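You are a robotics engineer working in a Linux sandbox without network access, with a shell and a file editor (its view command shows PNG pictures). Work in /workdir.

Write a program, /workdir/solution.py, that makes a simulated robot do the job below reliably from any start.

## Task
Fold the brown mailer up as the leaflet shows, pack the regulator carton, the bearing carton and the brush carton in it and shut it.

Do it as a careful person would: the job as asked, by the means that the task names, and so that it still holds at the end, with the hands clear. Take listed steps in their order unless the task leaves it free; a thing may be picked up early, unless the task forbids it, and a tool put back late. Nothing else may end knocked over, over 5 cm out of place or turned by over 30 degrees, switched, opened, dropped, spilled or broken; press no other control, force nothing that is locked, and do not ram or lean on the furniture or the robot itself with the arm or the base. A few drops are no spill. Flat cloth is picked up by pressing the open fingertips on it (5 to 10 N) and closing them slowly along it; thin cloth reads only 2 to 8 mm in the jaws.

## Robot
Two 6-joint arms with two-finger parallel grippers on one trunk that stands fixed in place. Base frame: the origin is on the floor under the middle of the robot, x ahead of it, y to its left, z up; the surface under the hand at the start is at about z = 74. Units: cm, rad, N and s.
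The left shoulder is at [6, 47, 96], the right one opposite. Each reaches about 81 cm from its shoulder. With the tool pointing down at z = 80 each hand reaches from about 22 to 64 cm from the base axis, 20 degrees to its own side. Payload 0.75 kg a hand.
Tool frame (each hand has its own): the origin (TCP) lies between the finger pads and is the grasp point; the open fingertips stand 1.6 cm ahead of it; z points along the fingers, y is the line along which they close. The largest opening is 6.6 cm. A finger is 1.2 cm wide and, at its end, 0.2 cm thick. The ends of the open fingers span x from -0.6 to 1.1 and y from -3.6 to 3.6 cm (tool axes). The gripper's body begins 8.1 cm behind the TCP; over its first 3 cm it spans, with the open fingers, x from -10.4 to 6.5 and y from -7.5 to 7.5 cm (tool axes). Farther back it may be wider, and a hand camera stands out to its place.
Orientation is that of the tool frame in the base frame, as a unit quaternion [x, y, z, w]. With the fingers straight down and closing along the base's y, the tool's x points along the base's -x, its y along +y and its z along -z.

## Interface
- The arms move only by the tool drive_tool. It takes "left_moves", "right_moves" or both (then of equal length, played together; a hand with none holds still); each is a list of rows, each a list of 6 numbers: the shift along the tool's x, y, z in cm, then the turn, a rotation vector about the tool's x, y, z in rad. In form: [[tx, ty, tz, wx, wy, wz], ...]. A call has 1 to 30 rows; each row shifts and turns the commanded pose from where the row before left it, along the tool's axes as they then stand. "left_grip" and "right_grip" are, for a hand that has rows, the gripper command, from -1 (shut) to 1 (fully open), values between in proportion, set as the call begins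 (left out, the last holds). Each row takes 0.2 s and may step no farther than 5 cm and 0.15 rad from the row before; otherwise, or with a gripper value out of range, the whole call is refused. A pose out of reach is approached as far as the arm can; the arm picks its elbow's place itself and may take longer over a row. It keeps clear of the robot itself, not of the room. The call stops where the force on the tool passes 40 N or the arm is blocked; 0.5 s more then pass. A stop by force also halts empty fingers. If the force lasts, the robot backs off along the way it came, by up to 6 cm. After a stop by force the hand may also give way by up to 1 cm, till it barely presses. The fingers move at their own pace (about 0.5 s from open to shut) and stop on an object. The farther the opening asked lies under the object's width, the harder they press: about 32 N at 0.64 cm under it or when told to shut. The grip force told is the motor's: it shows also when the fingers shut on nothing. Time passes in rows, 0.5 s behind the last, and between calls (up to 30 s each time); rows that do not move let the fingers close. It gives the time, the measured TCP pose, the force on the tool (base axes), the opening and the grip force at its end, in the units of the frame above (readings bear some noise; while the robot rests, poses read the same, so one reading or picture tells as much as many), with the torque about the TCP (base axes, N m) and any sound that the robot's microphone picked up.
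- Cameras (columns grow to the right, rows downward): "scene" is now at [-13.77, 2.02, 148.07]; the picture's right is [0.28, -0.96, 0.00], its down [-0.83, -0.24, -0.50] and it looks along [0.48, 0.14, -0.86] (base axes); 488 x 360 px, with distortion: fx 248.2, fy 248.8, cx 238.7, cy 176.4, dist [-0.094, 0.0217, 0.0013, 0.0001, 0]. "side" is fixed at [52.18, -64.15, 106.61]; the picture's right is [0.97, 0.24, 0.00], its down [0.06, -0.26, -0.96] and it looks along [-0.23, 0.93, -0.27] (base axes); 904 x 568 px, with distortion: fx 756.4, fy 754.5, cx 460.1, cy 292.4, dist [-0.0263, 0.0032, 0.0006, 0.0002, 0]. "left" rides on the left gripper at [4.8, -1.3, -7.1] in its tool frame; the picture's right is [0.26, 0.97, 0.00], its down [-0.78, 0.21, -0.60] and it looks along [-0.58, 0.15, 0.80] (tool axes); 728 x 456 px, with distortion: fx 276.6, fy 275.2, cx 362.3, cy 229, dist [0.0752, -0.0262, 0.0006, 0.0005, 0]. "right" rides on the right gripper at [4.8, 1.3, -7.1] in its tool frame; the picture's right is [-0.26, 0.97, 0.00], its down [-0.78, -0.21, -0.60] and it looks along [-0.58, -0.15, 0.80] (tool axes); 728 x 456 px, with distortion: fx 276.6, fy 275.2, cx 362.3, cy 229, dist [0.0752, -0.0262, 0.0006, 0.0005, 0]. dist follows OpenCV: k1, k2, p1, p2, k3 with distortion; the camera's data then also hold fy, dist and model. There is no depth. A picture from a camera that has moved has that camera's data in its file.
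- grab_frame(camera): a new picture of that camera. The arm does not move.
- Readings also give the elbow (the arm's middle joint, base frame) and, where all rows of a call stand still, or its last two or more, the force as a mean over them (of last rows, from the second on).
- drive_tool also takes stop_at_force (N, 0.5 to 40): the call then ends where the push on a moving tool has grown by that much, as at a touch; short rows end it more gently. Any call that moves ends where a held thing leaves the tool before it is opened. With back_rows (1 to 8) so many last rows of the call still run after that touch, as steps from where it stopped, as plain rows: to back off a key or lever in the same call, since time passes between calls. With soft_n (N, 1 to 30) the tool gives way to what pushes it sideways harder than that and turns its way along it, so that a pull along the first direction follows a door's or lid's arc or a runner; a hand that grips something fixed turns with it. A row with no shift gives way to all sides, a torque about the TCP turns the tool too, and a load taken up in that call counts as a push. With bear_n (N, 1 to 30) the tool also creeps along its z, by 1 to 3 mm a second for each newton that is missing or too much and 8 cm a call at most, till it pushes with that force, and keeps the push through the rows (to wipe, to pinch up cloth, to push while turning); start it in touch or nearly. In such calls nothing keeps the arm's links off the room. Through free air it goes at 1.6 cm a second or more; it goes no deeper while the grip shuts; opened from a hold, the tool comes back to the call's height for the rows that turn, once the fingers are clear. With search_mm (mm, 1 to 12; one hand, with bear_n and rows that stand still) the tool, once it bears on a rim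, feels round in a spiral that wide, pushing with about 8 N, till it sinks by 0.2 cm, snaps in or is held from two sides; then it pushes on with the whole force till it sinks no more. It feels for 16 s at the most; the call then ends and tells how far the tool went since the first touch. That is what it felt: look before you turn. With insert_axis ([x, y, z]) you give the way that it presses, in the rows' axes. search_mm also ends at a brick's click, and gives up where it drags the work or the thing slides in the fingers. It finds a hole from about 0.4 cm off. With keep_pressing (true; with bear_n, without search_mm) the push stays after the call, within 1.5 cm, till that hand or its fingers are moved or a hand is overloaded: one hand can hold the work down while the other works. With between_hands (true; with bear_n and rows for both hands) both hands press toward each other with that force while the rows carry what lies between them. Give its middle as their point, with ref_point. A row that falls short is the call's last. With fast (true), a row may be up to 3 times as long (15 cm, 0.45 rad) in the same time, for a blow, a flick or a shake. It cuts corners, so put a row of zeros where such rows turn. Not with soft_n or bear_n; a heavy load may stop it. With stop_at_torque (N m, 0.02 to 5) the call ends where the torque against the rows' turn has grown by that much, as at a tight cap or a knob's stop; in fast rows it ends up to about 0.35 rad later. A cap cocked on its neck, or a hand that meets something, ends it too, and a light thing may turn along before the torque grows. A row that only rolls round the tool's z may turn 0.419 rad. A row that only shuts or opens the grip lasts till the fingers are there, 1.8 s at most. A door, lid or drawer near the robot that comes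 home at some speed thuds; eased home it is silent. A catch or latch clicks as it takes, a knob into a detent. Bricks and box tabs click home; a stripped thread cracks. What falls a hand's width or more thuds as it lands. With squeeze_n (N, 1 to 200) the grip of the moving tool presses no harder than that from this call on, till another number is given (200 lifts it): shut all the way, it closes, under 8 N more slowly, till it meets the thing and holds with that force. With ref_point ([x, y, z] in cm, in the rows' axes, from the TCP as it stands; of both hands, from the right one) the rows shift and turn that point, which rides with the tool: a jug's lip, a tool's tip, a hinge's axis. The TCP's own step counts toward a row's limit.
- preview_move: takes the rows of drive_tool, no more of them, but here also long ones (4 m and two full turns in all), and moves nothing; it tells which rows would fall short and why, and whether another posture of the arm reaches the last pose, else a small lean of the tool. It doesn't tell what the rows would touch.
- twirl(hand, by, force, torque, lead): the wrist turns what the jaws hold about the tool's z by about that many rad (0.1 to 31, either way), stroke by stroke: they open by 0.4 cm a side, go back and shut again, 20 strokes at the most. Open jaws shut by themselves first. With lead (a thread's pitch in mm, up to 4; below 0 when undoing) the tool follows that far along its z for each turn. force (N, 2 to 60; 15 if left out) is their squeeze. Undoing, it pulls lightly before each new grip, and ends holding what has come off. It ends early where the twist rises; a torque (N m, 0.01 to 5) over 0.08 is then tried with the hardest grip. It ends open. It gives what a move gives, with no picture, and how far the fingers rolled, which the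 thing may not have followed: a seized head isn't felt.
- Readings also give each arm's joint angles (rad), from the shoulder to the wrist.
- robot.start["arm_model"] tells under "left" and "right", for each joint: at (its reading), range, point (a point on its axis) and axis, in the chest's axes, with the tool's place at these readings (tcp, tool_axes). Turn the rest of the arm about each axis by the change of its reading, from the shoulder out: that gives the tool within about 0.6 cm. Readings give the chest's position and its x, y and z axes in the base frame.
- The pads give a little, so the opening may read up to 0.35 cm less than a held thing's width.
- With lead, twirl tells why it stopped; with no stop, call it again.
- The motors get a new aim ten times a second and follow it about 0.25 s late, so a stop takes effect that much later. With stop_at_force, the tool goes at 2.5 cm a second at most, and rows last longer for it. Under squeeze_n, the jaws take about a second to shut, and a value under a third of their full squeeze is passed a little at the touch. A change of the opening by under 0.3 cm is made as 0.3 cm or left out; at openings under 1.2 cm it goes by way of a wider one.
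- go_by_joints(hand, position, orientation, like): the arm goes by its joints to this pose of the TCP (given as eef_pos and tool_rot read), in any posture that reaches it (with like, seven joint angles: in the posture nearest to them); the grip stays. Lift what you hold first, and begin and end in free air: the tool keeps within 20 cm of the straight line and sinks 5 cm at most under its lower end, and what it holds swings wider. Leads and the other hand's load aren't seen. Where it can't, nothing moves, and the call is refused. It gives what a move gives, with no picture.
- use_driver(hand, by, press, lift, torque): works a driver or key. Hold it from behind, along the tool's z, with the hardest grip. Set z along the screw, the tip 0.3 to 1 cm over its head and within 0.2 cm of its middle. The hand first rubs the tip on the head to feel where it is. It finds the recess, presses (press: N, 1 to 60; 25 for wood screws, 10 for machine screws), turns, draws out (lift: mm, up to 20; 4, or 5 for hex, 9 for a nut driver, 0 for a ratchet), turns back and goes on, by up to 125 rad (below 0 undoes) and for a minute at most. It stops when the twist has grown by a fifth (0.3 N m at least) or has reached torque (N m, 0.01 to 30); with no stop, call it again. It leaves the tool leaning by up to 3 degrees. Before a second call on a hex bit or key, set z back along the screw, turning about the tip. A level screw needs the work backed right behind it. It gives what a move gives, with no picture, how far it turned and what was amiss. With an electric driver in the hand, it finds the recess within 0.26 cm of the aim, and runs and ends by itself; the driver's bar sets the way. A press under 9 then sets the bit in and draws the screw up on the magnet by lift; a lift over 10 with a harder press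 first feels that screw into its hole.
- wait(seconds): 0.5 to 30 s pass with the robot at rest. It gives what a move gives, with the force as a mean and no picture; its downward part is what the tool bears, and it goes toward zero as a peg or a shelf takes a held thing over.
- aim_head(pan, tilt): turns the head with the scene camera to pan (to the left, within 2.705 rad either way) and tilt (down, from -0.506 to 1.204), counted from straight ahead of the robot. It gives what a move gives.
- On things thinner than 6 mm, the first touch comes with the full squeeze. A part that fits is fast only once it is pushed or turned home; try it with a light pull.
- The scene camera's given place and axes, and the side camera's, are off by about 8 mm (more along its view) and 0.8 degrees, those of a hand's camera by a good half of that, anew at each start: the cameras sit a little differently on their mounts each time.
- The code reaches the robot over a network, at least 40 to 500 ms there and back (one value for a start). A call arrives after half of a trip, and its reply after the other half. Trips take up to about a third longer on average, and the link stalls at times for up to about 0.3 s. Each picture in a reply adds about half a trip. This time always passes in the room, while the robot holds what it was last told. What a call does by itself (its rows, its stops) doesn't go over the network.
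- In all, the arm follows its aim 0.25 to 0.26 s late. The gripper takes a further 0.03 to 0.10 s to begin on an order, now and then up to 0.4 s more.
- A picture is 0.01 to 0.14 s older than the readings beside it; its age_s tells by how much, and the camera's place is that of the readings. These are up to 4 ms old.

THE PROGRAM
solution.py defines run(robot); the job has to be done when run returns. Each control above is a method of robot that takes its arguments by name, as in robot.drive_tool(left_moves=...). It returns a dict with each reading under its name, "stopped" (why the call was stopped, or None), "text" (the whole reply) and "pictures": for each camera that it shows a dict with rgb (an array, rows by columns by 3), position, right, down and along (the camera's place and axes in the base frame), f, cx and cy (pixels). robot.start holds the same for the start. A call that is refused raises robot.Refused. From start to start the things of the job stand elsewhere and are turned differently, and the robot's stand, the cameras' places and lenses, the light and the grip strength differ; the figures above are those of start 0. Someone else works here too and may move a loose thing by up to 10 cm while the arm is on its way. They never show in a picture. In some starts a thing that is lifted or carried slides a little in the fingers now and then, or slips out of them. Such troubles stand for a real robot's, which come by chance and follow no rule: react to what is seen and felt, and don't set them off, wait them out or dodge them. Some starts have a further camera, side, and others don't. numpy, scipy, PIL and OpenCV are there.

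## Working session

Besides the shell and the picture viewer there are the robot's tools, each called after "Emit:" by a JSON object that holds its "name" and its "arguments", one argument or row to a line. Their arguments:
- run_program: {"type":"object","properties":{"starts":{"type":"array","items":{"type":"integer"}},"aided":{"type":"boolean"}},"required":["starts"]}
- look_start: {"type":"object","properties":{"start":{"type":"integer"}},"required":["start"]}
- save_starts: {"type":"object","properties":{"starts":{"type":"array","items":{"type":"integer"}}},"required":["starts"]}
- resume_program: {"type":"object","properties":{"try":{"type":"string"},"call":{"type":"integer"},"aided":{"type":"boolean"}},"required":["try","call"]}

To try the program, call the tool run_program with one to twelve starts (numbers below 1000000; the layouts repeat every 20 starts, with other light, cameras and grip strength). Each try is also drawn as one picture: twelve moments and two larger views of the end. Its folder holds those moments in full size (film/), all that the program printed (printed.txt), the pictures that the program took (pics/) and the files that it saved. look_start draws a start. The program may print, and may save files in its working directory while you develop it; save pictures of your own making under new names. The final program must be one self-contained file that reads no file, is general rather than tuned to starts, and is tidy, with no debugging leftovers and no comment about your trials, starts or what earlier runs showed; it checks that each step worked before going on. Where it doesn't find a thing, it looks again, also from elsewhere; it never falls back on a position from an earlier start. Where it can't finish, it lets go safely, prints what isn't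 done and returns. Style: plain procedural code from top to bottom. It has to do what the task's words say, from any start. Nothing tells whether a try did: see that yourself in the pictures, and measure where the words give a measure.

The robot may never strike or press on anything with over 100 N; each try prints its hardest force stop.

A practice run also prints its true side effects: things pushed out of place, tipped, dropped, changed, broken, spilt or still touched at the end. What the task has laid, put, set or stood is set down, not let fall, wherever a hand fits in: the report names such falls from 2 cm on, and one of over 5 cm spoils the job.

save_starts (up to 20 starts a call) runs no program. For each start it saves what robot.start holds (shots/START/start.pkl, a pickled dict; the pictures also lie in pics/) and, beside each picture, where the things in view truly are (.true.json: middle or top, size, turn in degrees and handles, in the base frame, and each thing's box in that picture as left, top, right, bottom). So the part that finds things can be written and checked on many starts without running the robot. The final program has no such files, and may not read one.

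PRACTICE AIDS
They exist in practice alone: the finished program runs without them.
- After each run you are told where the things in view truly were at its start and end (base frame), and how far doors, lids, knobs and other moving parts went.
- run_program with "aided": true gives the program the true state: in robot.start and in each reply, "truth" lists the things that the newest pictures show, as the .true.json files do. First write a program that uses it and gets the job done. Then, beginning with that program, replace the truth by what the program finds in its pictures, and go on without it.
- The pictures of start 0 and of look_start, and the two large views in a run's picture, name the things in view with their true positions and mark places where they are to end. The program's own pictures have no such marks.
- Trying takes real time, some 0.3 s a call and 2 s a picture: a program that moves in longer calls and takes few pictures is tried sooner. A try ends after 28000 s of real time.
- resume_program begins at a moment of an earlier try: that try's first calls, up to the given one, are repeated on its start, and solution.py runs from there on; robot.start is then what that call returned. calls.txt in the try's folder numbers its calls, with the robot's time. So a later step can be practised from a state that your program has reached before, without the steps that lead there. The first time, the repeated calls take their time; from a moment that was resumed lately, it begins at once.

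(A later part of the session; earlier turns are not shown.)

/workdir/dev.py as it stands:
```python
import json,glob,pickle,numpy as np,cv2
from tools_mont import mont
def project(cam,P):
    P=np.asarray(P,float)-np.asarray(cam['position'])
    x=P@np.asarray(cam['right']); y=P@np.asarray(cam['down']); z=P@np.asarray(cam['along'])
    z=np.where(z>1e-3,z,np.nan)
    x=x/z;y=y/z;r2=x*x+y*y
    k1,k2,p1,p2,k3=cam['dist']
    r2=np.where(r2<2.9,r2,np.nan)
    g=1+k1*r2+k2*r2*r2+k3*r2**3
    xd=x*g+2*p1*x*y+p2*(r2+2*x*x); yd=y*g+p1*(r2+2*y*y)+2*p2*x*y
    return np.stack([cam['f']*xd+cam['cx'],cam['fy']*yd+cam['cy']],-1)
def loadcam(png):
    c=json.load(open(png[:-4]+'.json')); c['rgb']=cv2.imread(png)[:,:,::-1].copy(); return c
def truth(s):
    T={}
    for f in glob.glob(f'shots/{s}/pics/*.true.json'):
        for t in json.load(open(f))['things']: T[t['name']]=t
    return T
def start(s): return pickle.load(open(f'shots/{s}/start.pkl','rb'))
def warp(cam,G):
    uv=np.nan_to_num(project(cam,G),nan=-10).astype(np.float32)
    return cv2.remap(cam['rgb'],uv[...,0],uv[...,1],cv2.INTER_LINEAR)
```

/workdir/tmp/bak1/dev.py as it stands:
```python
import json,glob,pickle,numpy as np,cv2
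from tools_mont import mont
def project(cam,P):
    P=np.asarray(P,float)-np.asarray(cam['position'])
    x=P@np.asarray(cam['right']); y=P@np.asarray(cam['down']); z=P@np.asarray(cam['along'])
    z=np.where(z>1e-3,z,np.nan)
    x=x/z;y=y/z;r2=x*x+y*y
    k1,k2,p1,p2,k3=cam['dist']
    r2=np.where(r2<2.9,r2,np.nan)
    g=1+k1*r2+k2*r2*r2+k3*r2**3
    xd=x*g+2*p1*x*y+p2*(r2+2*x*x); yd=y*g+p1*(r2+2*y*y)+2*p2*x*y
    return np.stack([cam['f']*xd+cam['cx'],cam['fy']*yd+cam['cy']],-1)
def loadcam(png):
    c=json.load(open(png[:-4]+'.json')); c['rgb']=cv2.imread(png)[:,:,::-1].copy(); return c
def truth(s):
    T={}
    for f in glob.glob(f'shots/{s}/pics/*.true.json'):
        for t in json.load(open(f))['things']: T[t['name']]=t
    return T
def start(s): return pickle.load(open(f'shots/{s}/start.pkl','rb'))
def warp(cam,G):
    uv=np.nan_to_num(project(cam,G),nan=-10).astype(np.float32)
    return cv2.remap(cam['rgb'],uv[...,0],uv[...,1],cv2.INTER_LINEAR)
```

```bash
cd /workdir; sed -n 1500,2000p mailer.py
```

```text
    hold_down('right', 14.8, 0, tool('right', 10, 38))
    glance('left', {'back': 6, 'lid': 5, 'tuck': 10})
    for goal in (153, 155, 157):
        overfold_back(goal)
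        glance('left', {'back': 8, 'front': 8, 'left_back_ear': 10}, [{'back': 70}, {'back': 50}])
        if S['angles']['back'] > 86:
            return
    if S['angles']['back'] < 80:
        raise Stuck('the back wall does not stay up')


def reach_front(R):
    for pose in (at(vec(-20, -6, 20), tool('left', 0, 20, 60)), at(vec(-12, -9, 14), R)):
        goto('left', pose)


def raise_front():
    """Get an open finger under the pried front wall and push it past upright."""
    h, R = 'left', leaning(-V, 5, -U)
    reach_front(R)
    goto(h, at(vec(4, -9, 8), R), OPEN)
    move(h, [at(vec(4, -10.45, 0.35), R, -3 * UP)], step=0.45)
    press(h, -4 * UP)
    level = local_tip(h)[2] - MID_CARD

    def way(a):
        r, off = np.interp(a, (0, 40, 80), (6.5, 6.2, 5.6)), np.interp(a, (40, 90), (0, 0.2))
        p = on_wall(-1, a, r, 4, off) + vec(0, 3, level + 0.2 * (1 - cos(a)))
        return at(p, R, np.interp(a, (30, 60), (4, 0)) * V)

    move(h, [(*way(0)[:2], way(0)[2] - 4 * UP)] + [way(a) for a in range(8, 41, 8)], step=0.5)
    move(h, [way(a) for a in np.linspace(40, 110, 9)[1:]], step=1.2)
    move(h, [way(a) for a in range(100, 49, -10)] + [lifted(way(45), 6)], free=True)


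def overfold_front(goal):
    h, R = 'left', leaning(-V, 12, -U)

    def way(a, off=0.5):
        return at(on_wall(-1, a, 6, 4, off), R, into_wall(-1, a) * (a - 50) * 0.045)

    goto(h, at(vec(4, -13, 9.5), R), SHUT)
    move(h, [at(vec(4, v, z), R) for v, z in ((-13, 3), (-11.2, 3), (-9.6, 4.6))]
         + [way(a) for a in range(80, 141, 10)], step=1.5)
    move(h, [way(148, off=0.3)], step=0.5)
    crease(h, -1, goal)
    move(h, [tip(h)] + [way(a) for a in range(140, 69, -10)] + [at(vec(4, -10, 10), R)], step=1.5, free=True)
    S['angles'].update(front=82, left_front_ear=-6, right_front_ear=-6)


def fold_front():
    for goal in (146, 149, 152):
        if S['angles']['front'] < 35:
            if S['angles']['front'] < PRIED:
                pry('left', 'front')
            raise_front()
        else:
            reach_front(leaning(-V, 12, -U))
        overfold_front(goal)
        glance('left', {'back': 6, 'front': 6, 'left_back_ear': 10, 'left_front_ear': 8},
               [{'front': a} for a in (55, 25, 5)])
        if S['angles']['front'] > 74:
            return
    raise Stuck('the front wall does not stay up')


def push_ear(h, side):
    """Swing an ear of the front (side -1) or back (side 1) wall in, pushing low so that the wall stays up."""
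    s, z = SIDE[h], 3.4 if side > 0 else 2.9

    def way(a, r=4.3, off=0.75):
        def blend(*values):
            return np.interp(a, (30, 90, 120, 160), values)

        R = (tool(h, blend(5, -10, -14, -15), 58, 76) if side > 0
             else tool(h, blend(-20, -10, 0, 8), blend(48, 54, 57, 54), blend(60, 75, 80, 100)))
        v = 5.8 - r * sin(a) + off * cos(a) + z * blend(0.1, 0.12, 0.25, 0.4)
        return at(vec(s * (8.5 + r * cos(a) + off * sin(a)), side * v, z), R,
                  -vec(s * sin(a), side * cos(a), 0) * np.interp(a, (0, 155), (0, 2.5)))

    first = -42 if side > 0 else -20
    goto(h, lifted(way(-20 if side > 0 else 0, 12, 1), 5), SHUT)
    move(h, [way(first, 8, 1.5) if side > 0 else way(0, 9, 3.6), way(first, 4.4, 1.5)])
    move(h, [way(a) for a in (first, first / 2, *range(0, 121, 15))], step=1.0)
    move(h, [way(a) for a in (135, 145, 160)], step=1.0)
    move(h, [way(a) for a in (140, 120, 100, 80)] + [lifted(way(80, 4, 9), 3)], step=1.5, free=True)


def fold_ears(h, walls):
    """Fold one side's ears in. walls holds the angles to which the walls sink in doing so."""
    ears = {h + '_back_ear': 1, h + '_front_ear': -1}
    for _ in range(3):
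        for ear, side in ears.items():
            if S['angles'][ear] < 60:
                push_ear(h, side)
                S['angles'][ear] = 86
        S['angles'].update(walls)
        glance(h, dict.fromkeys([*walls, *ears], 10), [{ear: a} for ear in ears for a in (35, -10)])
        if all(S['angles'][ear] > 60 for ear in ears):
            return
    raise Stuck(f'the {h} ears do not stay in')


def hold_front(h):
    """Pinch the front wall, set it upright and press the mailer down by it."""
    s = SIDE[h]
    R, p = turn(V, s * 17) @ leaning(-V, 0, s * U), vec(s * 5, -WALL_V, 4.8)
    for _ in range(3):
        top = p - 3.4 * cos(S['angles']['front']) * V
        goto(h, at(top + vec(s * 2, 0, 9), R), 6)
        move(h, [at(top, R)], free=True)
        if pinch(h, at(p, R), 6):
            press(h, -18 * UP)
            S['angles']['front'] = 90
            return
        leave_front(h)
        glance(h, {'front': 10})
    raise Stuck('the front wall cannot be held')


def leave_front(h):
    move(h, [tip(h)] * 3 + [lifted(tip(h), 0, 6)], 3, free=True)


def fold_left_ears():
    fold_ears('left', {'back': 78, 'front': 68})


def fold_right_ears():
    hold_front('left')
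    lift_off('right', 8)
    glance('right', {'back': 10, 'right_back_ear': 10, 'right_front_ear': 10})
    fold_ears('right', {'back': 66})


# ---------------------------------------------------------------- side walls

def raise_side(h):
    """Pinch the inner wall and bring the outer wall upright by it once, to crease it."""
    s, R = SIDE[h], turn(U, 9) @ leaning(SIDE[h] * U, 0, -V)

    def way(a):
        return at(vec(s * (8.82 + 7.58 * cos(a)), -1.4, 4.33 + 7.58 * sin(a)), R)

    for _ in range(4):
        pry(h, h + '_inner')
        if scoop(h, h + '_inner', vec(s * 16.4, -1.4, MID_CARD), R, 2.6):
            move(h, [way(a) for a in (10, 25, 40, 55, 70, 80, 90)], step=1)
            move(h, [way(a) for a in (75, 60, 45)], step=1)
            move(h, [way(45)] * 3 + [at(vec(s * 16.2, -1.4, 15), R)], OPEN, free=True)
            S['angles'].update(side_angles(h, 40, 2, 33))
            return
        S['angles'][h + '_inner'] = 25
    raise Stuck(f'the {h} inner wall cannot be taken')


def right_back(h):
    """Set the back wall just short of upright.

    Leaning more, it lifts its ear into the side wall's fold; leaning less, the lid's wing is in the way.
    """
    s = SIDE[h]

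    def way(a, u=5.0):
        R = tool(h, np.interp(a, (50, 80), (-8, 10)), 82, 90)
        return at(on_wall(1, a, 20.5, s * u, 0.6), R, into_wall(1, a) * max(0, a - 60) * 0.012)

    for goal in (88.5, 90.5, 93):
        if S['angles']['back'] < 84.5:
            goto(h, at(vec(s * 24, 4, 22), tool(h, 0, 45, 90)), SHUT)
            goto(h, way(52, 15))
            move(h, [way(a) for a in (52, 60, 75, 82)], step=2)
            move(h, [way(goal)], step=0.6)
            move(h, [way(82), way(76), way(70), way(70, 15)], step=2, free=True)
            goto(h, at(vec(s * 24, 2, 22), tool(h, 0, 45, 90)))
            S['angles']['back'] = 87
        glance(h, {'back': 6, **side_angles(h, 8, 8, 10)}, [{'back': 72}, side_angles(h, 90, 90, 90)])
        if S['angles']['back'] >= 84.5:
            return
    if S['angles']['back'] < 80:
        raise Stuck('the back wall does not stay upright')


def iron(h):
    """Push the side wall upright and press its top strip flat with the side of the shut fingers."""
    s = SIDE[h]

    def way(u, z, tilt=88, force=0):
        R = tool(h, -9, tilt, 90)
        return at(vec(s * u, -1.2, z) - R @ vec(1.7, 0, -2.4), R, force * vec(-s * (tilt - 58) / 110, 0, -1))

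    goto(h, way(24, 13, 70), SHUT)
    move(h, [way(22, 8.5, 82), way(16, 9), way(12, 9.3), way(9.2, 8.9)], step=1.2, free=True)
    for point in ((8.7, 7.9, 88, 6), (8.5, 7.3, 86, 29), (8.5, 7.2, 70, 27), (8.5, 7.2, 60, 24)):
        if not move(h, [way(*point)], step=0.4):
            break
    move(h, [way(8.5, 8, 58), way(11, 10.5, 58), way(17, 13.5, 55), way(24, 15, 50)], step=2, free=True)


def roll_side(h):
    """Roll the inner wall down inside with one finger, the other one outside, and press its tabs home."""
    s = SIDE[h]

    def way(u, z, tilt=0, jaws=OPEN, force=0):
        R = tool(h, 0, tilt, 178)
        return at(vec(s * u, -2.4, z) - across(R, s * U * cos(tilt) - UP * sin(tilt)) * jaws / 2, R, -force * UP)

    entry = [way(u, z, 17) for u, z in ((18, 13), (16, 11), (13, 9.6), (9, 8.8), (5, 7.4), (3.6, 6.6))]
    goto(h, at(vec(s * 24, -3, 17), tool(h, 0, 20, 120)))
    goto(h, entry[0], OPEN)
    move(h, entry[1:4], step=1.2, free=True)
    move(h, entry[4:], step=0.8)
    for u, z, tilt, jaws in ((3.6, 5.8, 12, 5.7), (4.2, 3.6, 6, 4.8), (5.0, 2.3, 2, 4.0), (5.8, 1.6, 0, 3.2)):
        move(h, [way(u, z, tilt, jaws)] * 2, jaws, step=0.7)
        if local_tip(h)[2] > z + 1.0 or width(h) > jaws + 0.35:
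            move(h, [way(3.6, 5.8, 12)] + entry[::-1], OPEN, step=1.2, free=True)
            return
    z = local_tip(h)[2]
    clamp = way(7.9, z + 0.7, 0, 1)
    move(h, [way(7.0, z + 0.2, 0, 2), way(7.9, z + 0.5, 0, 1), clamp], SHUT)
    move(h, [clamp] * 2)
    move(h, [clamp] * 3, SHUT, squeeze_n=8)
    for rise in (0.2, -0.3, -0.8):
        if S['clicks'] < 2 and width(h) < 1.6:
            move(h, [way(7.9, z + rise, 0, 1, 8)], step=0.3)
    move(h, [way(7.9, 2.2, 0, 1)] * 3, max(3.5, width(h) + 2), squeeze_n=200)
    move(h, [way(7.9, 6, 0, 1), at(vec(s * 8.4, -2.2, 10), turn(U, 9) @ tool(h, 0, 0, 178))], free=True)


def fold_side(h):
    """Fold a side wall over its ears until both its tabs have clicked into the base."""
    raise_side(h)
    S['clicks'] = 0
    for _ in range(4):
        right_back(h)
        for step in (iron, roll_side):
            step(h)
            if S['clicks'] >= 2:
                S['angles'].update(locked_side(h), back=88)
                return
        S['angles'].update(side_angles(h, 50, 45, 45))
    raise Stuck(f'the tabs of the {h} wall do not click in')


def fold_right_side():
    fold_side('right')


def fold_left_side():
    glance('right')
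    hold_front('right')
    leave_front('left')
    fold_side('left')


def place_tray():
    """Draw the tray closer by its front wall, which the right hand still holds."""
    h = 'right'
    glance('left')
    goto('left', parked('left'))
    for _ in range(3):
        grip = local_pose(h)
        move(h, [tip(h)])
        haul(h, grip, [S['packing']], 0.25)
        leave_front(h)
        glance(h, {'lid': 5})
        if is_at(S['packing']):
            break
        hold_front(h)
    else:
        raise Stuck('the tray does not come to where it can be packed')
    glance('left', {'lid': 5})


# ---------------------------------------------------------------- the lid

def on_lid(panel, p, R, force=(0, 0, 0), **angles):
    """A pose that is given on the flat blank and rides on a panel, the back wall being upright."""
    M, t = folded(panel, {'back': 90, **angles})
    return at(M @ p + t, M @ R, force)


def on_tuck(h, tuck, lid=0, u=4.5, force=(0, 0, 0)):
    return on_lid('tuck', vec(SIDE[h] * u, 26.7, MID_CARD), leaning(SIDE[h] * U, 90, -V), force, tuck=tuck, lid=lid)


def beside_lid(h):
    goto(h, at(vec(SIDE[h] * 24, 2, 21), tool(h, 0, 40)), OPEN)


def take_tuck(h):
    """Pinch the tuck flap from the side."""
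    tuck, lid = S['angles']['tuck'], S['angles']['lid']
    beside_lid(h)
    goto(h, on_tuck(h, tuck, lid, 16))
    for u in (4.5, 3.7, 3):
        move(h, [on_tuck(h, tuck, lid, u)], OPEN, free=True)
        if pinch(h, aim(h)):
            return
    raise Stuck('the tuck flap cannot be taken from the side')


def leave_tuck(h):
    tuck, lid = S['angles']['tuck'], S['angles']['lid']
    move(h, [on_tuck(h, tuck, lid, u) for u in (4.5, 4.5, 4.5, 17)], 4, free=True)


def crease_tuck():
    """Fold the tuck flap with the left hand, which then keeps the lid steady by it."""
    chart_cartons()
    for h in ('right', 'left'):
        travel(h, watch_pose(h), OPEN)
        glance(h, {'lid': 5, 'tuck': 10})
    take_tuck('left')
    for angles in ((45, 60, 75, 90, 100, 112, 120), (90, 70, 45)):
        move('left', [on_tuck('left', a, force=-6 * UP) for a in angles], step=1)
    S['angles'].update(lid=0, tuck=45)


def fold_wing(h):
    """Swing a wing in with one finger, then squeeze it onto the lid against the other."""
    s, wing = SIDE[h], h + '_wing'
    R = leaning(s * U, 90, V)

    def way(a, jaws=OPEN, r=4.7):
        return on_lid('lid', vec(s * (7.7 + r * cos(a) + 0.3 * sin(a)), 19,
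                                 MID_CARD + r * sin(a) - 0.3 * cos(a) - jaws / 2), R)

    for _ in range(3):
        goto(h, way(-10, r=12), OPEN)
        move(h, [way(-22)], free=True)
        move(h, [way(a) for a in (-10, *range(0, 106, 15), 118)], step=0.8)
        for a, jaws in ((122, 4.9), (135, 3.9), (147, 3.0)):
            move(h, [way(a, jaws)] * 2, jaws, step=0.7)
        move(h, [on_lid('lid', vec(s * 3.2, 19, 0.5), R)] * 3, 1.0)
        move(h, [way(a) for a in (135, 110, 90, 75)], OPEN, step=1)
        move(h, [way(20, r=12)], free=True)
        S['angles'][wing] = 90
        reconsider(shoot('scene'), [{wing: 30}, {wing: 0}])
        if S['angles'][wing] > 60:
            return
    raise Stuck(f'the {h} wing does not stay folded')


def fold_wings():
    goto('right', at(vec(22, 2, 19), tool('right', 0, 50, 90)))
    fold_wing('right')
    take_tuck('right')
    leave_tuck('left')
    press('right', -6 * UP)
    fold_wing('left')


def dip_lid(dips):
    """Swing the lid to these angles by the tuck flap, which leads its wings into the tray, and let go."""
    for angles in dips:
        move('right', [on_tuck('right', 48, a, force=-3 * UP) for a in angles], step=1)
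    S['angles'].update(lid=dips[-1][-1], tuck=48)
    leave_tuck('right')
    S['angles'].update(lid=33, tuck=50)
    beside_lid('right')


def hold_rim():
    """Hold the tray down by the top of its left wall."""
    h, R = 'left', tool('left', -5, 58, 90)
    goto(h, at(vec(-18, -1, 13), R), SHUT)
    track(h, [at(vec(u, -1, z), R) for u, z in ((-10.5, 9), (-8.4, 8.3), (-8.3, 8.0))], step=1.5)
    move(h, [(*lifted(aim(h), -0.6), -5 * UP)], step=0.3)
    press(h, rz(S['place'][2]) @ vec(3, 0, -16))


def fork(lean):
    return turn(U, lean) @ tool('right', 0, 20, 90)


def outside(panel, v, lid, tuck=0, off=MID_CARD):
    """A point on the outer face of the lid or the tuck flap."""
    M, t = folded(panel, {'back': 90, 'lid': lid, 'tuck': tuck})
    return M @ vec(0, v, -off) + t


def tuck_in():
    """With one finger on the lid and one on the tuck flap, curl the flap and lead it behind the front wall."""
    h, jaws, low = 'right', 4.0, 3.4

    def way(lid, tuck, off=MID_CARD):
        front = outside('tuck', TUCK_V + low, lid, tuck, off)
        span = outside('lid', TUCK_V - np.sqrt(jaws ** 2 - (low * sin(tuck)) ** 2) + low * cos(tuck), lid) - front
        lean = max(0, np.degrees(np.arctan2(span[2], span[1])))
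        return at(front + vec(0, cos(lean), sin(lean)) * jaws / 2, fork(lean))

    goto(h, at(vec(14, -3, 22), fork(0)), jaws)
    goto(h, way(33, 43, 3))
    track(h, [way(*point) for point in ((33, 43, 1), (33, 48), (33, 66), (35, 84), (38, 100), (42, 110), (47, 116),
                                        (54, 117), (62, 116), (70, 113))])
    move(h, [on_top(70, 12, jaws)], step=0.7)


def on_top(lid, lean=0, jaws=OPEN, force=0):
    """The rear finger on the lid near its front edge."""
    return at(outside('lid', 20, lid) - vec(0, cos(lean), sin(lean)) * jaws / 2, fork(lean), -force * UP)


def press_lid():
    h = 'right'
    move(h, [on_top(72)], OPEN, step=0.7)
    move(h, [on_top(a, force=3) for a in (80, 87, 92)], step=0.5)
    move(h, [on_top(94, force=12)], step=0.3)
    lift_off(h, 5)


def shut_lid():
    """Tuck the lid in and press it home; then see, with the hands clear, that it stays down."""
    dip_lid([(8, 16, 24, 32, 40, 50, 58, 66), (50, 40, 30)])
    for _ in range(3):
        hold_rim()
        if S['angles']['lid'] < 70:
            tuck_in()
        else:
            goto('right', lifted(on_top(72), 4), OPEN)
        press_lid()
        lift_off('left', 5)
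        S['angles'].update(lid=90, tuck=90)
        goto('left', watch_pose('left'), OPEN)
        glance('right', {'lid': 12, 'tuck': 20},
               [{'lid': lid, 'tuck': tuck} for lid, tuck in ((78, 100), (62, 65), (50, 60), (35, 55))])
        if S['angles']['lid'] > 84:
            return
        if S['angles']['lid'] < 70:
            take_tuck('right')
            dip_lid([(40, 30, 22)])
    raise Stuck('the lid does not stay shut')


# ---------------------------------------------------------------- the job

def begin(robot):
    S.clear()
    S.update(
        robot=robot, reading=robot.start,
        clicks=0,  # the clicks heard
        carrier=None,  # the hand that carries a carton
        offset={h: np.zeros(6) for h in SIDE},  # true joint angles less those read
        aim={}, lead={}, command={}, push={},  # for each hand, the last row of plan_rows()
        estimate=np.zeros(33), covariance=np.diag(FIRST_SPREAD ** 2),  # see ERRORS_OF
        place=vec(0, 0, -np.pi / 2), angles=dict.fromkeys(PANELS, 0),  # the mailer and its folds
        place_for={},  # the mailer's place as each hand last saw it
        cartons={},  # the places of the cartons that are not packed yet
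        inland=None, things=None, heights=np.zeros(GRID.shape[:2]),  # charts; heights has the cartons too
        folding=FOLDING, packing=PACKING)
    for h in SIDE:
        take_stock(h)


def let_go():
    """Set down a carton that is still in a hand, open both hands and lift them clear."""
    for h in SIDE:
        try:
            if S['carrier'] == h:
                move(h, [lifted(tip(h), TABLE + 0.6 - tip(h)[0][2])], step=0.5, stop_at_force=8)
            move(h, [tip(h)] * 3, min(OPEN, width(h) + 2), squeeze_n=200)
            lift_off(h, np.clip(TABLE + 12 - tip(h)[0][2], 3, 12))
        except Stuck as trouble:
            print(f'The {h} hand is not clear: {trouble}.')


STEPS = (
    ('find the mailer', survey),
    ('move the cartons out of its way', clear_bench),
    ('take the blank by its tuck flap', fetch_blank),
    ('bring it to the folding place', place_blank),
    ('pry up its side and front panels', pry_panels),
    ('fold the back wall up', fold_back),
    ('fold the front wall up', fold_front),
    ('fold the left ears in', fold_left_ears),
    ('fold the right ears in', fold_right_ears),
    ('roll and lock the right wall', fold_right_side),
    ('roll and lock the left wall', fold_left_side),
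    ('bring the tray to the packing place', place_tray),
    ('pack the regulator carton', lambda: pack('regulator')),
    ('pack the bearing carton', lambda: pack('bearing')),
    ('pack the brush carton', lambda: pack('brush')),
    ('fold the tuck flap', crease_tuck),
    ('fold the wings', fold_wings),
    ('shut the lid', shut_lid))


def run(robot):
    begin(robot)
    for number, (_, step) in enumerate(STEPS):
        try:
            step()
        except Exception as trouble:
            let_go()
            print(f'Stopped, because {trouble}. Not done:', '; '.join(what for what, _ in STEPS[number:]) + '.')
            return
    print('The mailer is folded, packed and shut.')
```

```bash
cd /workdir; cat dry2.py; cat sm.sh; grep -n "MARK\|FAILED" runs/069_start1/log.txt | head -20; ls runs | tail -12; nproc
```

```text
"""Geometric dry run of mailer.py: python dry2.py START"""
import sys, pickle, traceback, numpy as np
import mailer as M
from mailer import S, SIDE, vec, rz, Rotation
from dev import start, truth
from scipy.spatial import cKDTree
def hexa(a, b, n=0.7):
    out = []
    for t in np.linspace(0, 1, max(2, int(abs(a[4]-b[4])/n)+2)):
        x0, x1, y0, y1, z = np.array(a)*(1-t)+np.array(b)*t
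        X, Y = np.meshgrid(np.linspace(x0, x1, max(2, int(abs(x1-x0)/n)+2)), np.linspace(y0, y1, max(2, int(abs(y1-y0)/n)+2))); k = np.ones(X.shape, bool)
        if 0 < t < 1: k[1:-1, 1:-1] = False
        out.append(np.c_[X[k], Y[k], np.full(k.sum(), z)])
    return np.vstack(out)
FING = np.vstack([hexa((-.6, .6, 0, .2, 1.6), (-2.6, 3.0, 0.1, 2.5, -3.7), .5), hexa((-2.6, 3.0, .1, 2.5, -3.7), (-2.6, 3.0, .1, 2.5, -8), .8)])
BODY = np.vstack([hexa((-3.5, 3.5, -7.5, 7.5, -8), (-3.5, 3.5, -7.5, 7.5, -10.5)), hexa((3.5, 6.5, -2.8, 2.8, -8), (3.5, 6.5, -2.8, 2.8, -10)), hexa((-12, -4, -2.7, 2.7, -9.3), (-12, -4, -2.7, 2.7, -14)), hexa((-3, 3, -3, 3, -10.5), (-3, 3, -3, 3, -22), 1.2)])
def cloud(p, R, w):
    F = np.vstack([FING+[0, w/2, 0], (FING+[0, w/2, 0])*[1, -1, 1]]); return F@R.T+p, BODY@R.T+p
def pdist(P, name):
    R, t = M.placed(name, S['place'], S['angles']); Q = (P-t)@R; A = np.array(M.PANELS[name][3], float); B = np.roll(A, -1, 0); D = B-A
    d = Q[:, None, :2]-A; k = np.clip((d*D).sum(-1)/((D*D).sum(-1)+1e-9), 0, 1); e = np.linalg.norm(d-k[..., None]*D, axis=-1).min(1)
    cr = ((A[:, 1] > Q[:, None, 1]) != (B[:, 1] > Q[:, None, 1])) & (d[..., 0] < D[:, 0]*d[..., 1]/np.where(D[:, 1] == 0, 1e-9, D[:, 1])); e[cr.sum(1) % 2 == 1] = 0
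    return np.hypot(e, Q[:, 2]-0.15).min()-0.15
BAD, W, C = {}, {h: 6.6 for h in SIDE}, dict(t=0, calls=0, pics=0, stage=0, margin=0.45)
def callers(): return [f.name for f in traceback.extract_stack() if f.filename.endswith('mailer.py')][::-1]
def move(h, path, jaws=None, step=3.0, free=False, **o):
    plan = M.plan_rows(h, M.fill_in(h, path, step)); st = callers(); C['t'] += 0.2 * len(plan) + 0.7; C['calls'] += 1; worst = {}
    def low(k, v): worst[h[0] + k] = min(worst.get(h[0] + k, 99), v)
    for a, b in zip(plan, plan[1:]):
        if np.linalg.norm(a[2][0] - b[2][0]) > 5 or np.linalg.norm(M.rotation_between(a[2][1], b[2][1])) > 0.15: print('!!! ROW TOO LONG', st[:2])
    if jaws is not None: W[h] = jaws or {'rock': 6.1, 'roll_side': 0.85, 'pinch': 0.2}.get(st[0], W[h] if st[0] == 'put' else M.CARTONS[C['kind']][1] - 0.1 if st[0] == 'pick' else 0)
    other = cKDTree(np.vstack(cloud(*M.tcp_at(M.OTHER[h], S['aim'][M.OTHER[h]]), W[M.OTHER[h]])))
    for q, *_ in plan[1::2] + plan[-1:]:
        F, B = cloud(*M.tcp_at(h, q), W[h]); A = np.vstack([F, B]); e, w = M.links(h, q)[:2]
        low(':reach', 60.6 - np.linalg.norm(w - M.shoulder(h))); low(':q5', abs(q[4]) * 5); low(':table', B[:, 2].min() - 76); low(':hands', other.query(A, distance_upper_bound=5)[0].min())
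        low(':beam', np.hypot(np.maximum(A[:, 0] - 17.7, 0), np.maximum(A[:, 2] - 83.3, 0)).min())
        ring = np.array([(3.2*np.cos(t), 3.2*np.sin(t), -1) for t in np.arange(0, 6.2, 0.8)] + [(0, 0, -3.4)]); Q = np.vstack([A[::5], (np.linspace(w, e, 9)[:, None] + ring).reshape(-1, 3)]); H = M.value_at(Q, S['heights'])
        if (H > 3).any(): low(':stand', ((Q[:, 2] - 74 - H)[H > 3]).min() / 2.4 - 1)
        for name in M.PANELS:
            if M.rim_points(name, S['place'], S['angles'])[:, 2].max() > 74.5 and (st[0] in ('goto', 'travel') or st[0] in ('put', 'pack', 'pick', 'rock')):
                low('b:' + name, pdist(B, name))
                if st[0] in ('goto', 'travel'): low('f:' + name, pdist(F, name))
    for k, v in worst.items():
        if v < C['margin']: d = BAD.setdefault((C['stage'], '<'.join(st[:2])), {}); d[k] = min(d.get(k, 9), round(float(v), 1))
    S['aim'][h], S['lead'][h], S['command'][h], S['push'][h] = plan[-1]; q = S['aim'][h] - S['offset'][h]; p, R = M.tcp_at(h, q)
    if st[0] == 'roll_side' and o.get('squeeze_n') == 8: S['clicks'] = 2
    S['reading'] = {**S['reading'], h + '_eef_pos': p, h + '_tool_rot': Rotation.from_matrix(R).as_quat(), h + '_joint angles': np.insert(q, 2, 0), h + '_grip_width': W[h], h + '_moment': M.tcp_at(h, q)[1][:, 0] * 0 + C.get('moment', 0)}
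    return True
class Robot:
    Refused = KeyError
    def grab_frame(s, camera): C['pics'] += 1; return {'pictures': {camera: s.start['pictures']['scene']}}
def patch(n):
    T = truth(n); robot = Robot(); robot.start = start(n); M.begin(robot); pick = M.pick; place = lambda t: vec(*t['centre'][:2], np.radians(t['yaw']))
    straddle = M.straddle; M.straddle = lambda h, panel, spare: (C.update(moment=-rz(S['place'][2]) @ np.cross(M.EDGES[panel][1], M.UP)), straddle(h, panel, spare))[1]
    M.move = move; M.locate = lambda *a: True; M.reconsider = lambda *a: False; M.seen_in_tray = lambda *a: 9
    M.find_mailer = lambda pic, span: (1, place(T['brown mailer']) if span == 180 else S['place'])
    M.find_carton = lambda pic, kind, near: (1, near if near is not None else S['cartons'].get(kind, place(T[kind + ' carton'])))
    M.pick = lambda kind, job: (C.update(kind=kind), pick(kind, job))[1]
    M.chart_things = lambda pic, inland: (lambda H: H * ((inland > 2) | (H > 3)))(np.load(f'tmp/relief_{n}.npy'))
if __name__ == '__main__':
    n = int(sys.argv[1]); patch(n % 20); first = 0
    if len(sys.argv) > 2:
        s, _ = pickle.load(open(sys.argv[2], 'rb')); S.update(s); first = int(sys.argv[2][-6:-4]); C['margin'] = 1.2; W.update({h: M.width(h) for h in SIDE})
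    try:
        for C['stage'] in range(first, int(sys.argv[3]) if len(sys.argv) > 3 else len(M.STEPS)): M.STEPS[C['stage']][1]()
    except Exception as e: print('FAILED', [(f.name, f.lineno) for f in traceback.extract_tb(e.__traceback__)][1:], repr(e))
    for k, v in BAD.items(): print('  ', *k, ' '.join(f'{a}={b}' for a, b in v.items()))
    print('time', round(C['t']), 'calls', C['calls'], 'pics', C['pics'])
#!/bin/bash
for d in runs/$1*; do echo "== $d"; grep -nE 'MARK|FAILED|REJECTED|CHANGED|LOST|STOP|REFUSED|in tray' $d/log.txt | sed -E 's/(MARK [0-9]+) [^|]*\|/\1/' | awk '/MARK/{n=$2; if (n<18) {m=m" "n":"$4; next}} {print substr($0,1,230)} END{print "marks" m}'; done; date
27:MARK 1 find the mailer | call 26 t 67.2 @26.4,20.6,74.1 -35/0 
86:MARK 2 move the cartons out of its way | call 82 t 167.4 @26.4,20.6,74.1 -35/0 
131:MARK 3 take the blank by its tuck flap | call 126 t 256.6 @30.0,17.6,74.9 -89/4 bw=4 l=6 tf=80 
159:MARK 4 bring it to the folding place | call 152 t 305.2 @37.3,7.5,74.1 -91/0 bw=55 tf=13 
207:MARK 5 pry up its side and front panels | call 201 t 418.4 @37.2,7.3,74.1 -94/0 bw=50 tf=13 liw=18 riw=15 fw=14 
255:MARK 6 fold the back wall up | call 245 t 502.9 @36.8,7.3,74.1 -93/0 bw=96 rbe=-36 lbe=-63 tf=9 liw=18 riw=15 fw=15 
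274:MARK 7 fold the front wall up | call 264 t 554.7 @36.8,7.3,74.1 -93/0 bw=91 rbe=-36 lbe=-36 tf=9 rfe=-6 rwt=2 liw=18 lfe=-6 riw=15 fw=82 
288:MARK 8 fold the left ears in | call 276 t 587.3 @36.8,7.2,74.1 -93/0 bw=81 rbe=-36 lbe=87 tf=9 rfe=-6 rwt=2 liw=18 lfe=85 riw=15 fw=66 
309:MARK 9 fold the right ears in | call 296 t 641.7 @38.5,9.3,74.2 -82/0 bw=73 rbe=80 lbe=87 tf=9 rfe=15 liw=18 lfe=85 riw=15 fw=90 
512:FAILED [('fold_right_side', 1745), ('fold_side', 1741)] Stuck('the tabs of the right wall do not click in')
062_start4
063_start2
064_start4
065_start2
065_start4
066_start4
067_start4
068_start4
069_start1
069_start4
069_start8
069_start9
2
```

```bash
cd /workdir; for s in 1 4 8 9; do echo == $s; awk '/MARK 3 /,/MARK 5 /' runs/069_start$s/log.txt | grep -v "rock\|straddle" | cut -c1-190 | tail -32; done
```

```text
== 1
139 place_blank:1427 l [4.4 5.1 20.3] e [-0. 0. -0.] F [6 4 3] w 0.2 bw=87 tf=-3 
140 place_blank:1427 l [4.3 1.7 19.8] e [-0. -0.2 -0.] F [5 3 4] w 0.2 bw=98 l=8 tf=-14 
141 place_blank:1427 l [4.4 -1.9 18.7] e [0. -0.1 -0.1] F [5 2 2] w 0.2 bw=110 tf=-16 
142 place_blank:1427 l [4.3 -5.5 16.7] e [-0.1 -0.4 -0.3] F [6 1 2] w 0.2 bw=122 
143 place_blank:1427 l [4.3 0.7 19.6] e [-0.1 -0.2 0.] F [-4 -2 2] w 0.2 bw=102 l=5 tf=-8 
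144 place_blank:1427 l [4.4 6.5 20.2] e [-0. -0.1 0.1] F [-2 -2 0] w 0.2 bw=84 tf=12 
145 place_blank:1427 l [4.3 9.1 19.7] e [-0. -0. 0.1] F [3 1 4] w 0.2 bw=74 tf=30 
146 place_blank:1427 l [4.4 11.5 18.8] e [-0. 0.1 0.1] F [1 1 6] w 0.2 bw=65 tf=45 
147 place_blank:1428 r [13.6 1.3 7.2] e [0.1 -0.2 -0.9] F [-1 0 -3] w 0.0 
148 place_blank:1429 r [32.2 6.7 17.2] e [0.3 0. 0.2] F [-3 3 -1] w 6.57 
149 haul:1343 l [3.9 11.4 18.] e [-0.4 0.1 -0.7] F [-7 -4 1] w 0.2 @37.0,7.6,74.3 -90/1 bw=58 tf=52 
150 place_blank:1432 l [4.4 8.5 22.1] e [0. -0.2 -1.2] F [7 5 1] w 6.57 @37.3,7.5,74.1 -91/0 bw=55 l=1 tf=13 
151 place_blank:1434 l [-12.2 1.9 24.2] e [-0.2 -0.1 0.2] F [2 4 0] w 6.57 
 view 24 place_blank:1436 scene wrong=3.5 [36.81 7.77 -91.06] back=52.0 lid=2.0 tuck=15.0 err [-0.49 0.27 -0.06] 
 doubts place_blank:1436 [-3.0, -11.2]
MARK 4 bring it to the folding place | call 152 t 305.2 @37.3,7.5,74.1 -91/0 bw=55 tf=13 
153 glance:851 r [20.9 -2.5 15.] e [-0.1 -0. -0.] F [-3 3 0] w 6.57 
 view 25 glance:853 right wrong=1.5 [36.71 7.86 -91.32] back=52.8 lid=2.0 tuck=15.0 right_inner=2.9 err [-0.59 0.36 -0.32] 
155 pry:1287 r [20.2 -0.9 7.4] e [-0. 0.3 0.4] F [3 -2 1] w 6.57 
167 glance:851 r [21. -2.5 14.9] e [-0. -0. -0.1] F [-3 3 -1] w 6.6 
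 view 26 glance:853 right wrong=1.7 [36.71 7.85 -91.31] back=52.4 lid=2.0 tuck=15.0 right_inner=12.5 err [-0.59 0.35 -0.31] 
169 glance:851 l [-21. -2.5 15.1] e [0. 0. 0.1] F [1 4 -1] w 6.57 
 view 27 glance:853 left wrong=0.2 [36.77 7.67 -91.27] back=52.9 lid=2.0 tuck=15.0 left_inner=0.0 err [-0.53 0.17 -0.27] 
171 pry:1287 l [-20.2 -1. 7.1] e [-0.1 0.2 0.1] F [-2 -3 1] w 6.57 
183 glance:851 l [-20.9 -2.4 15.1] e [0.1 0.1 0.1] F [1 3 -1] w 6.6 
 view 28 glance:853 left wrong=0.2 [36.71 7.51 -94.05] back=49.6 lid=2.0 tuck=15.0 left_inner=17.6 err [-0.49 0.21 -0.05] 
185 glance:851 l [-21. -2.3 15.] e [-0. 0.2 -0.] F [-1 -3 0] w 6.6 
 view 29 glance:853 left wrong=0.1 [36.72 7.5 -94.08] back=49.5 lid=2.0 tuck=15.0 front=0.1 err [-0.48 0.2 -0.08] 
188 pry:1287 l [-3. -9.1 6.9] e [-0. 0.5 -0.1] F [-4 -2 0] w 6.6 bw=50 
200 glance:851 l [-20.8 -2.8 15.1] e [0.2 -0.3 0.1] F [1 4 -1] w 6.6 
 view 30 glance:853 left wrong=0.2 [36.68 7.47 -94.12] back=49.3 lid=2.0 tuck=15.0 front=13.8 err [-0.52 0.17 -0.12] 
MARK 5 pry up its side and front panels | call 201 t 418.4 @37.2,7.3,74.1 -94/0 bw=50 tf=13 liw=18 riw=15 fw=14 
== 4
114 place_blank:1427 l [4.9 9.2 20.] e [0.1 0. -0.] F [1 0 0] w 0.19 bw=73 tf=32 
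115 place_blank:1427 l [5. 11.5 19.] e [0.1 0. 0.] F [2 0 2] w 0.2 bw=64 tf=47 
116 place_blank:1428 r [13.7 1.4 7.6] e [0.2 -0.3 -0.6] F [-2 1 -3] w 0.0 
117 place_blank:1429 r [30.5 6.5 16.8] e [0.1 -0.3 -0.2] F [-3 3 -1] w 6.56 @30.2,17.2,74.3 -88/1 
118 haul:1343 l [4.6 11.9 18.8] e [-0.2 0.5 -0.1] F [0 1 3] w 0.19 @40.0,8.3,74.3 -90/1 bw=62 tf=50 
119 place_blank:1432 l [4.9 8.9 23.] e [0.1 0.1 -0.6] F [9 6 2] w 6.6 bw=54 tf=14 
120 place_blank:1434 l [-12.1 2.1 24.2] e [-0.1 0.1 0.2] F [2 4 1] w 6.6 
 view 22 place_blank:1436 scene wrong=0.3 [39.72 8.22 -90.11] back=52.0 lid=2.0 tuck=14.2 err [-0.38 -0.08 -0.11] 
 doubts place_blank:1436 [-3.0, -11.3]
MARK 4 bring it to the folding place | call 121 t 287.4 @40.1,8.3,74.1 -90/0 bw=54 tf=14 rlw=3 
122 glance:851 r [20.9 -2.4 15.3] e [-0.1 0.1 0.3] F [-1 0 2] w 6.56 
 view 23 glance:853 right wrong=1.5 [39.7 8.32 -90.28] back=52.5 lid=2.0 tuck=14.2 right_inner=2.3 err [-0.4 0.02 -0.28] 
124 bend_overhang:1268 r [25.2 -3.5 9.3] e [-0.3 -0. 0.3] F [0 -1 1] w 6.56 
125 bend_overhang:1269 r [24.4 -3.1 3.3] e [-0.1 0.4 0.3] F [1 -1 2] w 6.56 
126 bend_overhang:1270 r [20.5 -3.4 1.] e [0.1 0.1 -0.2] F [1 -3 2] w 6.56 
127 bend_overhang:1271 r [20.5 -3.6 1.7] e [0.3 -0.1 -0.5] F [-1 3 -4] w 6.56 
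128 bend_overhang:1272 r [20.4 -3.7 2.] e [0.1 -0.2 -0.2] F [-1 0 0] w 0.24 rwt=10 riw=14 l=-1 
129 bend_overhang:1273 r [19.1 -3.5 3.4] e [-0.1 -0. -0.1] F [2 -2 2] w 0.2 rwt=12 riw=36 bw=49 
130 bend_overhang:1274 r [24.1 -3.8 6.1] e [0. -0.3 -0.5] F [-2 2 -3] w 6.58 @39.9,9.3,74.2 -91/0 rwt=1 riw=14 
131 glance:851 r [21.2 -2.5 14.8] e [0.2 -0. -0.2] F [0 0 -2] w 6.58 
 view 24 glance:853 right wrong=1.7 [39.5 9.24 -90.76] back=49.4 lid=2.0 tuck=14.2 right_inner=14.0 err [-0.4 -0.06 0.24] 
133 glance:851 l [-20.8 -2.5 15.2] e [0.2 0. 0.2] F [2 5 0] w 6.6 
 view 25 glance:853 left wrong=0.2 [39.45 9.06 -90.81] back=48.8 lid=2.0 tuck=14.2 left_inner=0.4 err [-0.45 -0.24 0.19] 
135 pry:1287 l [-20.3 -1.1 7.] e [-0.1 0.1 0.] F [0 -3 1] w 6.6 
158 glance:851 l [-20.9 -2.6 15.1] e [0.1 -0.1 0.1] F [2 4 -1] w 6.6 
 view 26 glance:853 left wrong=0.2 [39.47 9.12 -90.78] back=49.0 lid=2.0 tuck=14.2 left_inner=12.8 err [-0.43 -0.18 0.22] 
160 glance:851 l [-20.9 -2.7 15.1] e [0.1 -0.2 0.1] F [0 4 0] w 6.6 
 view 27 glance:853 left wrong=0.2 [39.5 9.07 -90.79] back=48.7 lid=2.0 tuck=14.2 front=0.1 err [-0.4 -0.23 0.21] 
163 pry:1287 l [-3.3 -8.8 6.7] e [-0.3 0.7 -0.3] F [-2 -3 1] w 6.6 
176 glance:851 l [-20.9 -2.9 15.2] e [0.1 -0.4 0.2] F [1 4 -2] w 6.6 
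 view 28 glance:853 left wrong=0.2 [39.45 9.09 -90.76] back=48.7 lid=2.0 tuck=14.2 front=16.0 err [-0.45 -0.21 0.24] 
MARK 5 pry up its side and front panels | call 177 t 416.6 @39.9,9.3,74.1 -91/0 fw=16 riw=14 bw=50 liw=15 tf=14 rlw=3 
== 8
107 place_blank:1427 l [4.4 5.5 20.5] e [-0.1 0.5 0.] F [4 6 0] w 0.19 bw=85 tf=-1 
108 place_blank:1427 l [4.4 2.2 20.2] e [-0.1 0.5 0.1] F [3 4 2] w 0.19 bw=96 tf=-12 
109 place_blank:1427 l [4.5 -1.5 19.2] e [-0. 0.4 0.2] F [1 2 2] w 0.19 bw=107 tf=-14 
110 place_blank:1427 l [4.5 -5.2 17.3] e [-0. 0.1 0.1] F [2 2 2] w 0.19 bw=119 
111 place_blank:1427 l [4.6 0.9 20.] e [0.1 0.2 0.1] F [-3 -1 -3] w 0.19 bw=101 l=4 tf=-6 
112 place_blank:1427 l [4.6 6.5 20.5] e [0.1 -0.1 0.] F [-2 -3 -4] w 0.19 bw=83 tf=14 
113 place_blank:1427 l [4.7 9.3 19.9] e [0.1 0.1 0.] F [1 -1 1] w 0.19 bw=73 tf=31 
114 place_blank:1427 l [4.7 11.6 18.9] e [0.1 0.1 0.1] F [0 0 3] w 0.19 bw=64 tf=45 
115 place_blank:1428 r [13.7 1.5 7.6] e [-0. -0.2 -0.6] F [-1 0 -3] w 0.0 @29.8,17.5,74.2 -89/1 
116 place_blank:1429 r [32. 6. 17.] e [0.2 -0.2 -0.] F [-4 4 -1] w 6.55 
117 haul:1343 l [4.2 11.7 18.7] e [-0.4 0.3 -0.1] F [-4 -1 3] w 0.19 @38.0,7.5,74.3 -90/1 bw=62 tf=49 
118 place_blank:1432 l [4.5 8.7 22.6] e [-0. -0. -1.] F [6 4 0] w 6.59 @38.0,7.5,74.1 -91/0 bw=54 l=1 tf=12 
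119 place_blank:1434 l [-12. 2.1 24.1] e [-0. 0.1 0.1] F [2 4 0] w 6.59 
 view 22 place_blank:1436 scene wrong=1.7 [38.03 7.53 -90.79] back=52.0 lid=2.0 tuck=15.0 err [0.03 0.03 0.21] 
 doubts place_blank:1436 [-2.7, -10.2]
MARK 4 bring it to the folding place | call 120 t 238.3 @38.0,7.5,74.1 -91/0 bw=54 tf=12 
121 glance:851 r [21. -2.5 15.] e [-0. 0. 0.] F [1 -1 1] w 6.55 
 view 23 glance:853 right wrong=0.7 [38.06 7.66 -90.9] back=50.7 lid=2.0 tuck=15.0 right_inner=2.4 err [0.06 0.16 0.1] 
123 pry:1287 r [20.1 -0.9 7.3] e [-0.1 0.3 0.3] F [3 -3 1] w 6.55 bw=52 
146 glance:851 r [21.1 -2.7 15.] e [0.1 -0.2 0.] F [-2 3 -2] w 6.59 
 view 24 glance:853 right wrong=0.9 [38.11 7.65 -90.92] back=49.9 lid=2.0 tuck=15.0 right_inner=11.8 err [0.11 0.15 0.08] 
148 glance:851 l [-20.9 -2.5 15.2] e [0.1 -0. 0.2] F [1 3 -1] w 6.59 
 view 25 glance:853 left wrong=0.4 [38.05 7.38 -90.93] back=50.0 lid=2.0 tuck=15.0 left_inner=0.1 err [0.05 -0.12 0.07] 
150 pry:1287 l [-20.1 -0.8 7.2] e [0.1 0.4 0.2] F [-2 -2 1] w 6.59 
173 glance:851 l [-20.9 -2.7 15.1] e [0.1 -0.2 0.1] F [1 3 -1] w 6.59 
 view 26 glance:853 left wrong=0.5 [38.06 7.43 -90.92] back=50.1 lid=2.0 tuck=15.0 left_inner=12.1 err [0.06 -0.07 0.08] 
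175 glance:851 l [-21. -2.7 15.1] e [-0. -0.2 0.1] F [1 0 -1] w 6.59 
 view 27 glance:853 left wrong=0.4 [38.06 7.42 -90.91] back=50.1 lid=2.0 tuck=15.0 front=0.6 err [0.06 -0.08 0.09] 
178 pry:1287 l [-3.3 -8.9 6.8] e [-0.3 0.7 -0.2] F [-2 -2 0] w 6.59 
191 glance:851 l [-20.9 -2.9 15.2] e [0.1 -0.4 0.2] F [1 4 -1] w 6.59 
 view 28 glance:853 left wrong=0.3 [38.09 7.4 -90.85] back=49.8 lid=2.0 tuck=15.0 front=18.2 err [-0.01 -0.1 0.15] 
MARK 5 pry up its side and front panels | call 192 t 365.8 @38.1,7.5,74.1 -91/0 fw=19 bw=50 riw=14 tf=12 liw=14 
== 9
131 bend_overhang:1268 l [-25.2 -3.5 9.1] e [0.3 0. 0.1] F [1 1 1] w 6.57 
132 bend_overhang:1269 l [-24.5 -3.4 3.] e [-0. 0.1 -0.] F [0 -3 2] w 6.57 
133 bend_overhang:1270 l [-20.3 -3.6 1.2] e [0.1 -0.1 -0.] F [-1 0 1] w 6.57 
134 bend_overhang:1271 l [-20.1 -3.7 2.2] e [0.2 -0.2 -0.] F [0 2 -3] w 6.57 
135 bend_overhang:1272 l [-20.1 -3.8 2.3] e [0.2 -0.3 0.1] F [1 2 0] w 0.23 @38.2,6.6,74.1 -91/0 lwt=12 liw=13 
136 bend_overhang:1273 l [-19.1 -3.7 3.6] e [0.1 -0.2 0.1] F [-1 -2 0] w 0.23 liw=34 
137 bend_overhang:1274 l [-24. -3.7 6.5] e [0. -0.2 -0.1] F [0 2 -2] w 6.57 @39.0,6.0,76.8 -90/27 lwt=0 liw=12 
138 glance:851 l [-21.2 -2.5 15.] e [-0.2 -0. 0.] F [0 0 -3] w 6.57 
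 view 27 glance:853 left REJECTED wrong=37.0 [37.8 7.06 -90.9] back=51.4 lid=2.0 tuck=15.0 left_inner=14.0 err [-1.2 1.06 -0.9] 
 find_mailer search:834 0.69 [41. 7. -96.9]
 view 28 search:839 scene REJECTED wrong=20.9 [41. 7. -96.9] back=51.4 lid=2.0 tuck=15.0 left_inner=14.0 err [2. 1. -6.9] 
141 glance:851 l [-20.8 -2.7 14.8] e [0.2 -0.2 -0.2] F [0 -3 0] w 6.57 
 view 29 glance:853 left REJECTED wrong=40.6 [41. 7. -96.9] back=51.4 lid=2.0 tuck=15.0 left_inner=14.0 err [2. 1. -6.9] 
 find_mailer search:834 0.69 [41. 6.5 -96.9]
 view 30 search:839 scene REJECTED wrong=21.1 [41. 6.5 -96.9] back=51.4 lid=2.0 tuck=15.0 left_inner=14.0 err [2. 0.5 -6.9] 
144 glance:851 l [-21.1 -2.5 14.9] e [-0.1 -0. -0.1] F [0 -3 0] w 6.57 
 view 31 glance:853 left REJECTED wrong=41.0 [41. 7. -96.9] back=51.4 lid=2.0 tuck=15.0 left_inner=14.0 err [2. 1. -6.9] 
 find_mailer search:834 0.69 [41. 6.5 -96.9]
 view 32 search:839 scene REJECTED wrong=21.1 [41. 6.5 -96.9] back=51.4 lid=2.0 tuck=15.0 left_inner=14.0 err [2. 0.5 -6.9] 
147 glance:851 l [-21.1 -2.5 14.9] e [-0.1 -0. -0.1] F [0 -3 -1] w 6.57 
 view 33 glance:853 left REJECTED wrong=40.6 [41. 7. -96.9] back=51.4 lid=2.0 tuck=15.0 front=0.0 err [2. 1. -6.9] 
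 find_mailer search:834 0.69 [41. 6.5 -96.9]
 view 34 search:839 scene wrong=9.3 [40.06 6.4 -92.95] back=51.4 lid=2.0 tuck=15.0 front=45.1 err [1.06 0.4 -2.95] 
150 glance:851 l [-21. -2.4 14.9] e [-0. 0.1 -0.1] F [1 -1 -1] w 6.57 
 view 35 glance:853 left REJECTED wrong=39.7 [41. 7. -96.9] back=51.4 lid=2.0 tuck=15.0 front=45.1 err [2. 1. -6.9] 
 find_mailer search:834 0.82 [39. 6. -90.9]
 view 36 search:839 scene wrong=8.7 [38.73 5.95 -90.28] back=51.4 lid=2.0 tuck=15.0 front=57.1 err [-0.27 -0.05 -0.28] 
153 glance:851 l [-21. -2.4 15.1] e [-0. 0.1 0.1] F [0 3 -1] w 6.57 
 view 37 glance:853 left REJECTED wrong=19.8 [38.73 5.95 -90.28] back=51.4 lid=2.0 tuck=15.0 front=57.1 err [-0.27 -0.05 -0.28] 
 find_mailer search:834 0.87 [38.5 6. -90.28]
 view 38 search:839 scene wrong=8.8 [38.7 5.98 -90.31] back=51.4 lid=2.0 tuck=15.0 front=57.2 err [-0.3 -0.02 -0.31] 
MARK 5 pry up its side and front panels | call 155 t 299.2 @39.0,6.0,76.8 -90/27 bw=52 riw=20 liw=12 tf=15 rlw=4 
```

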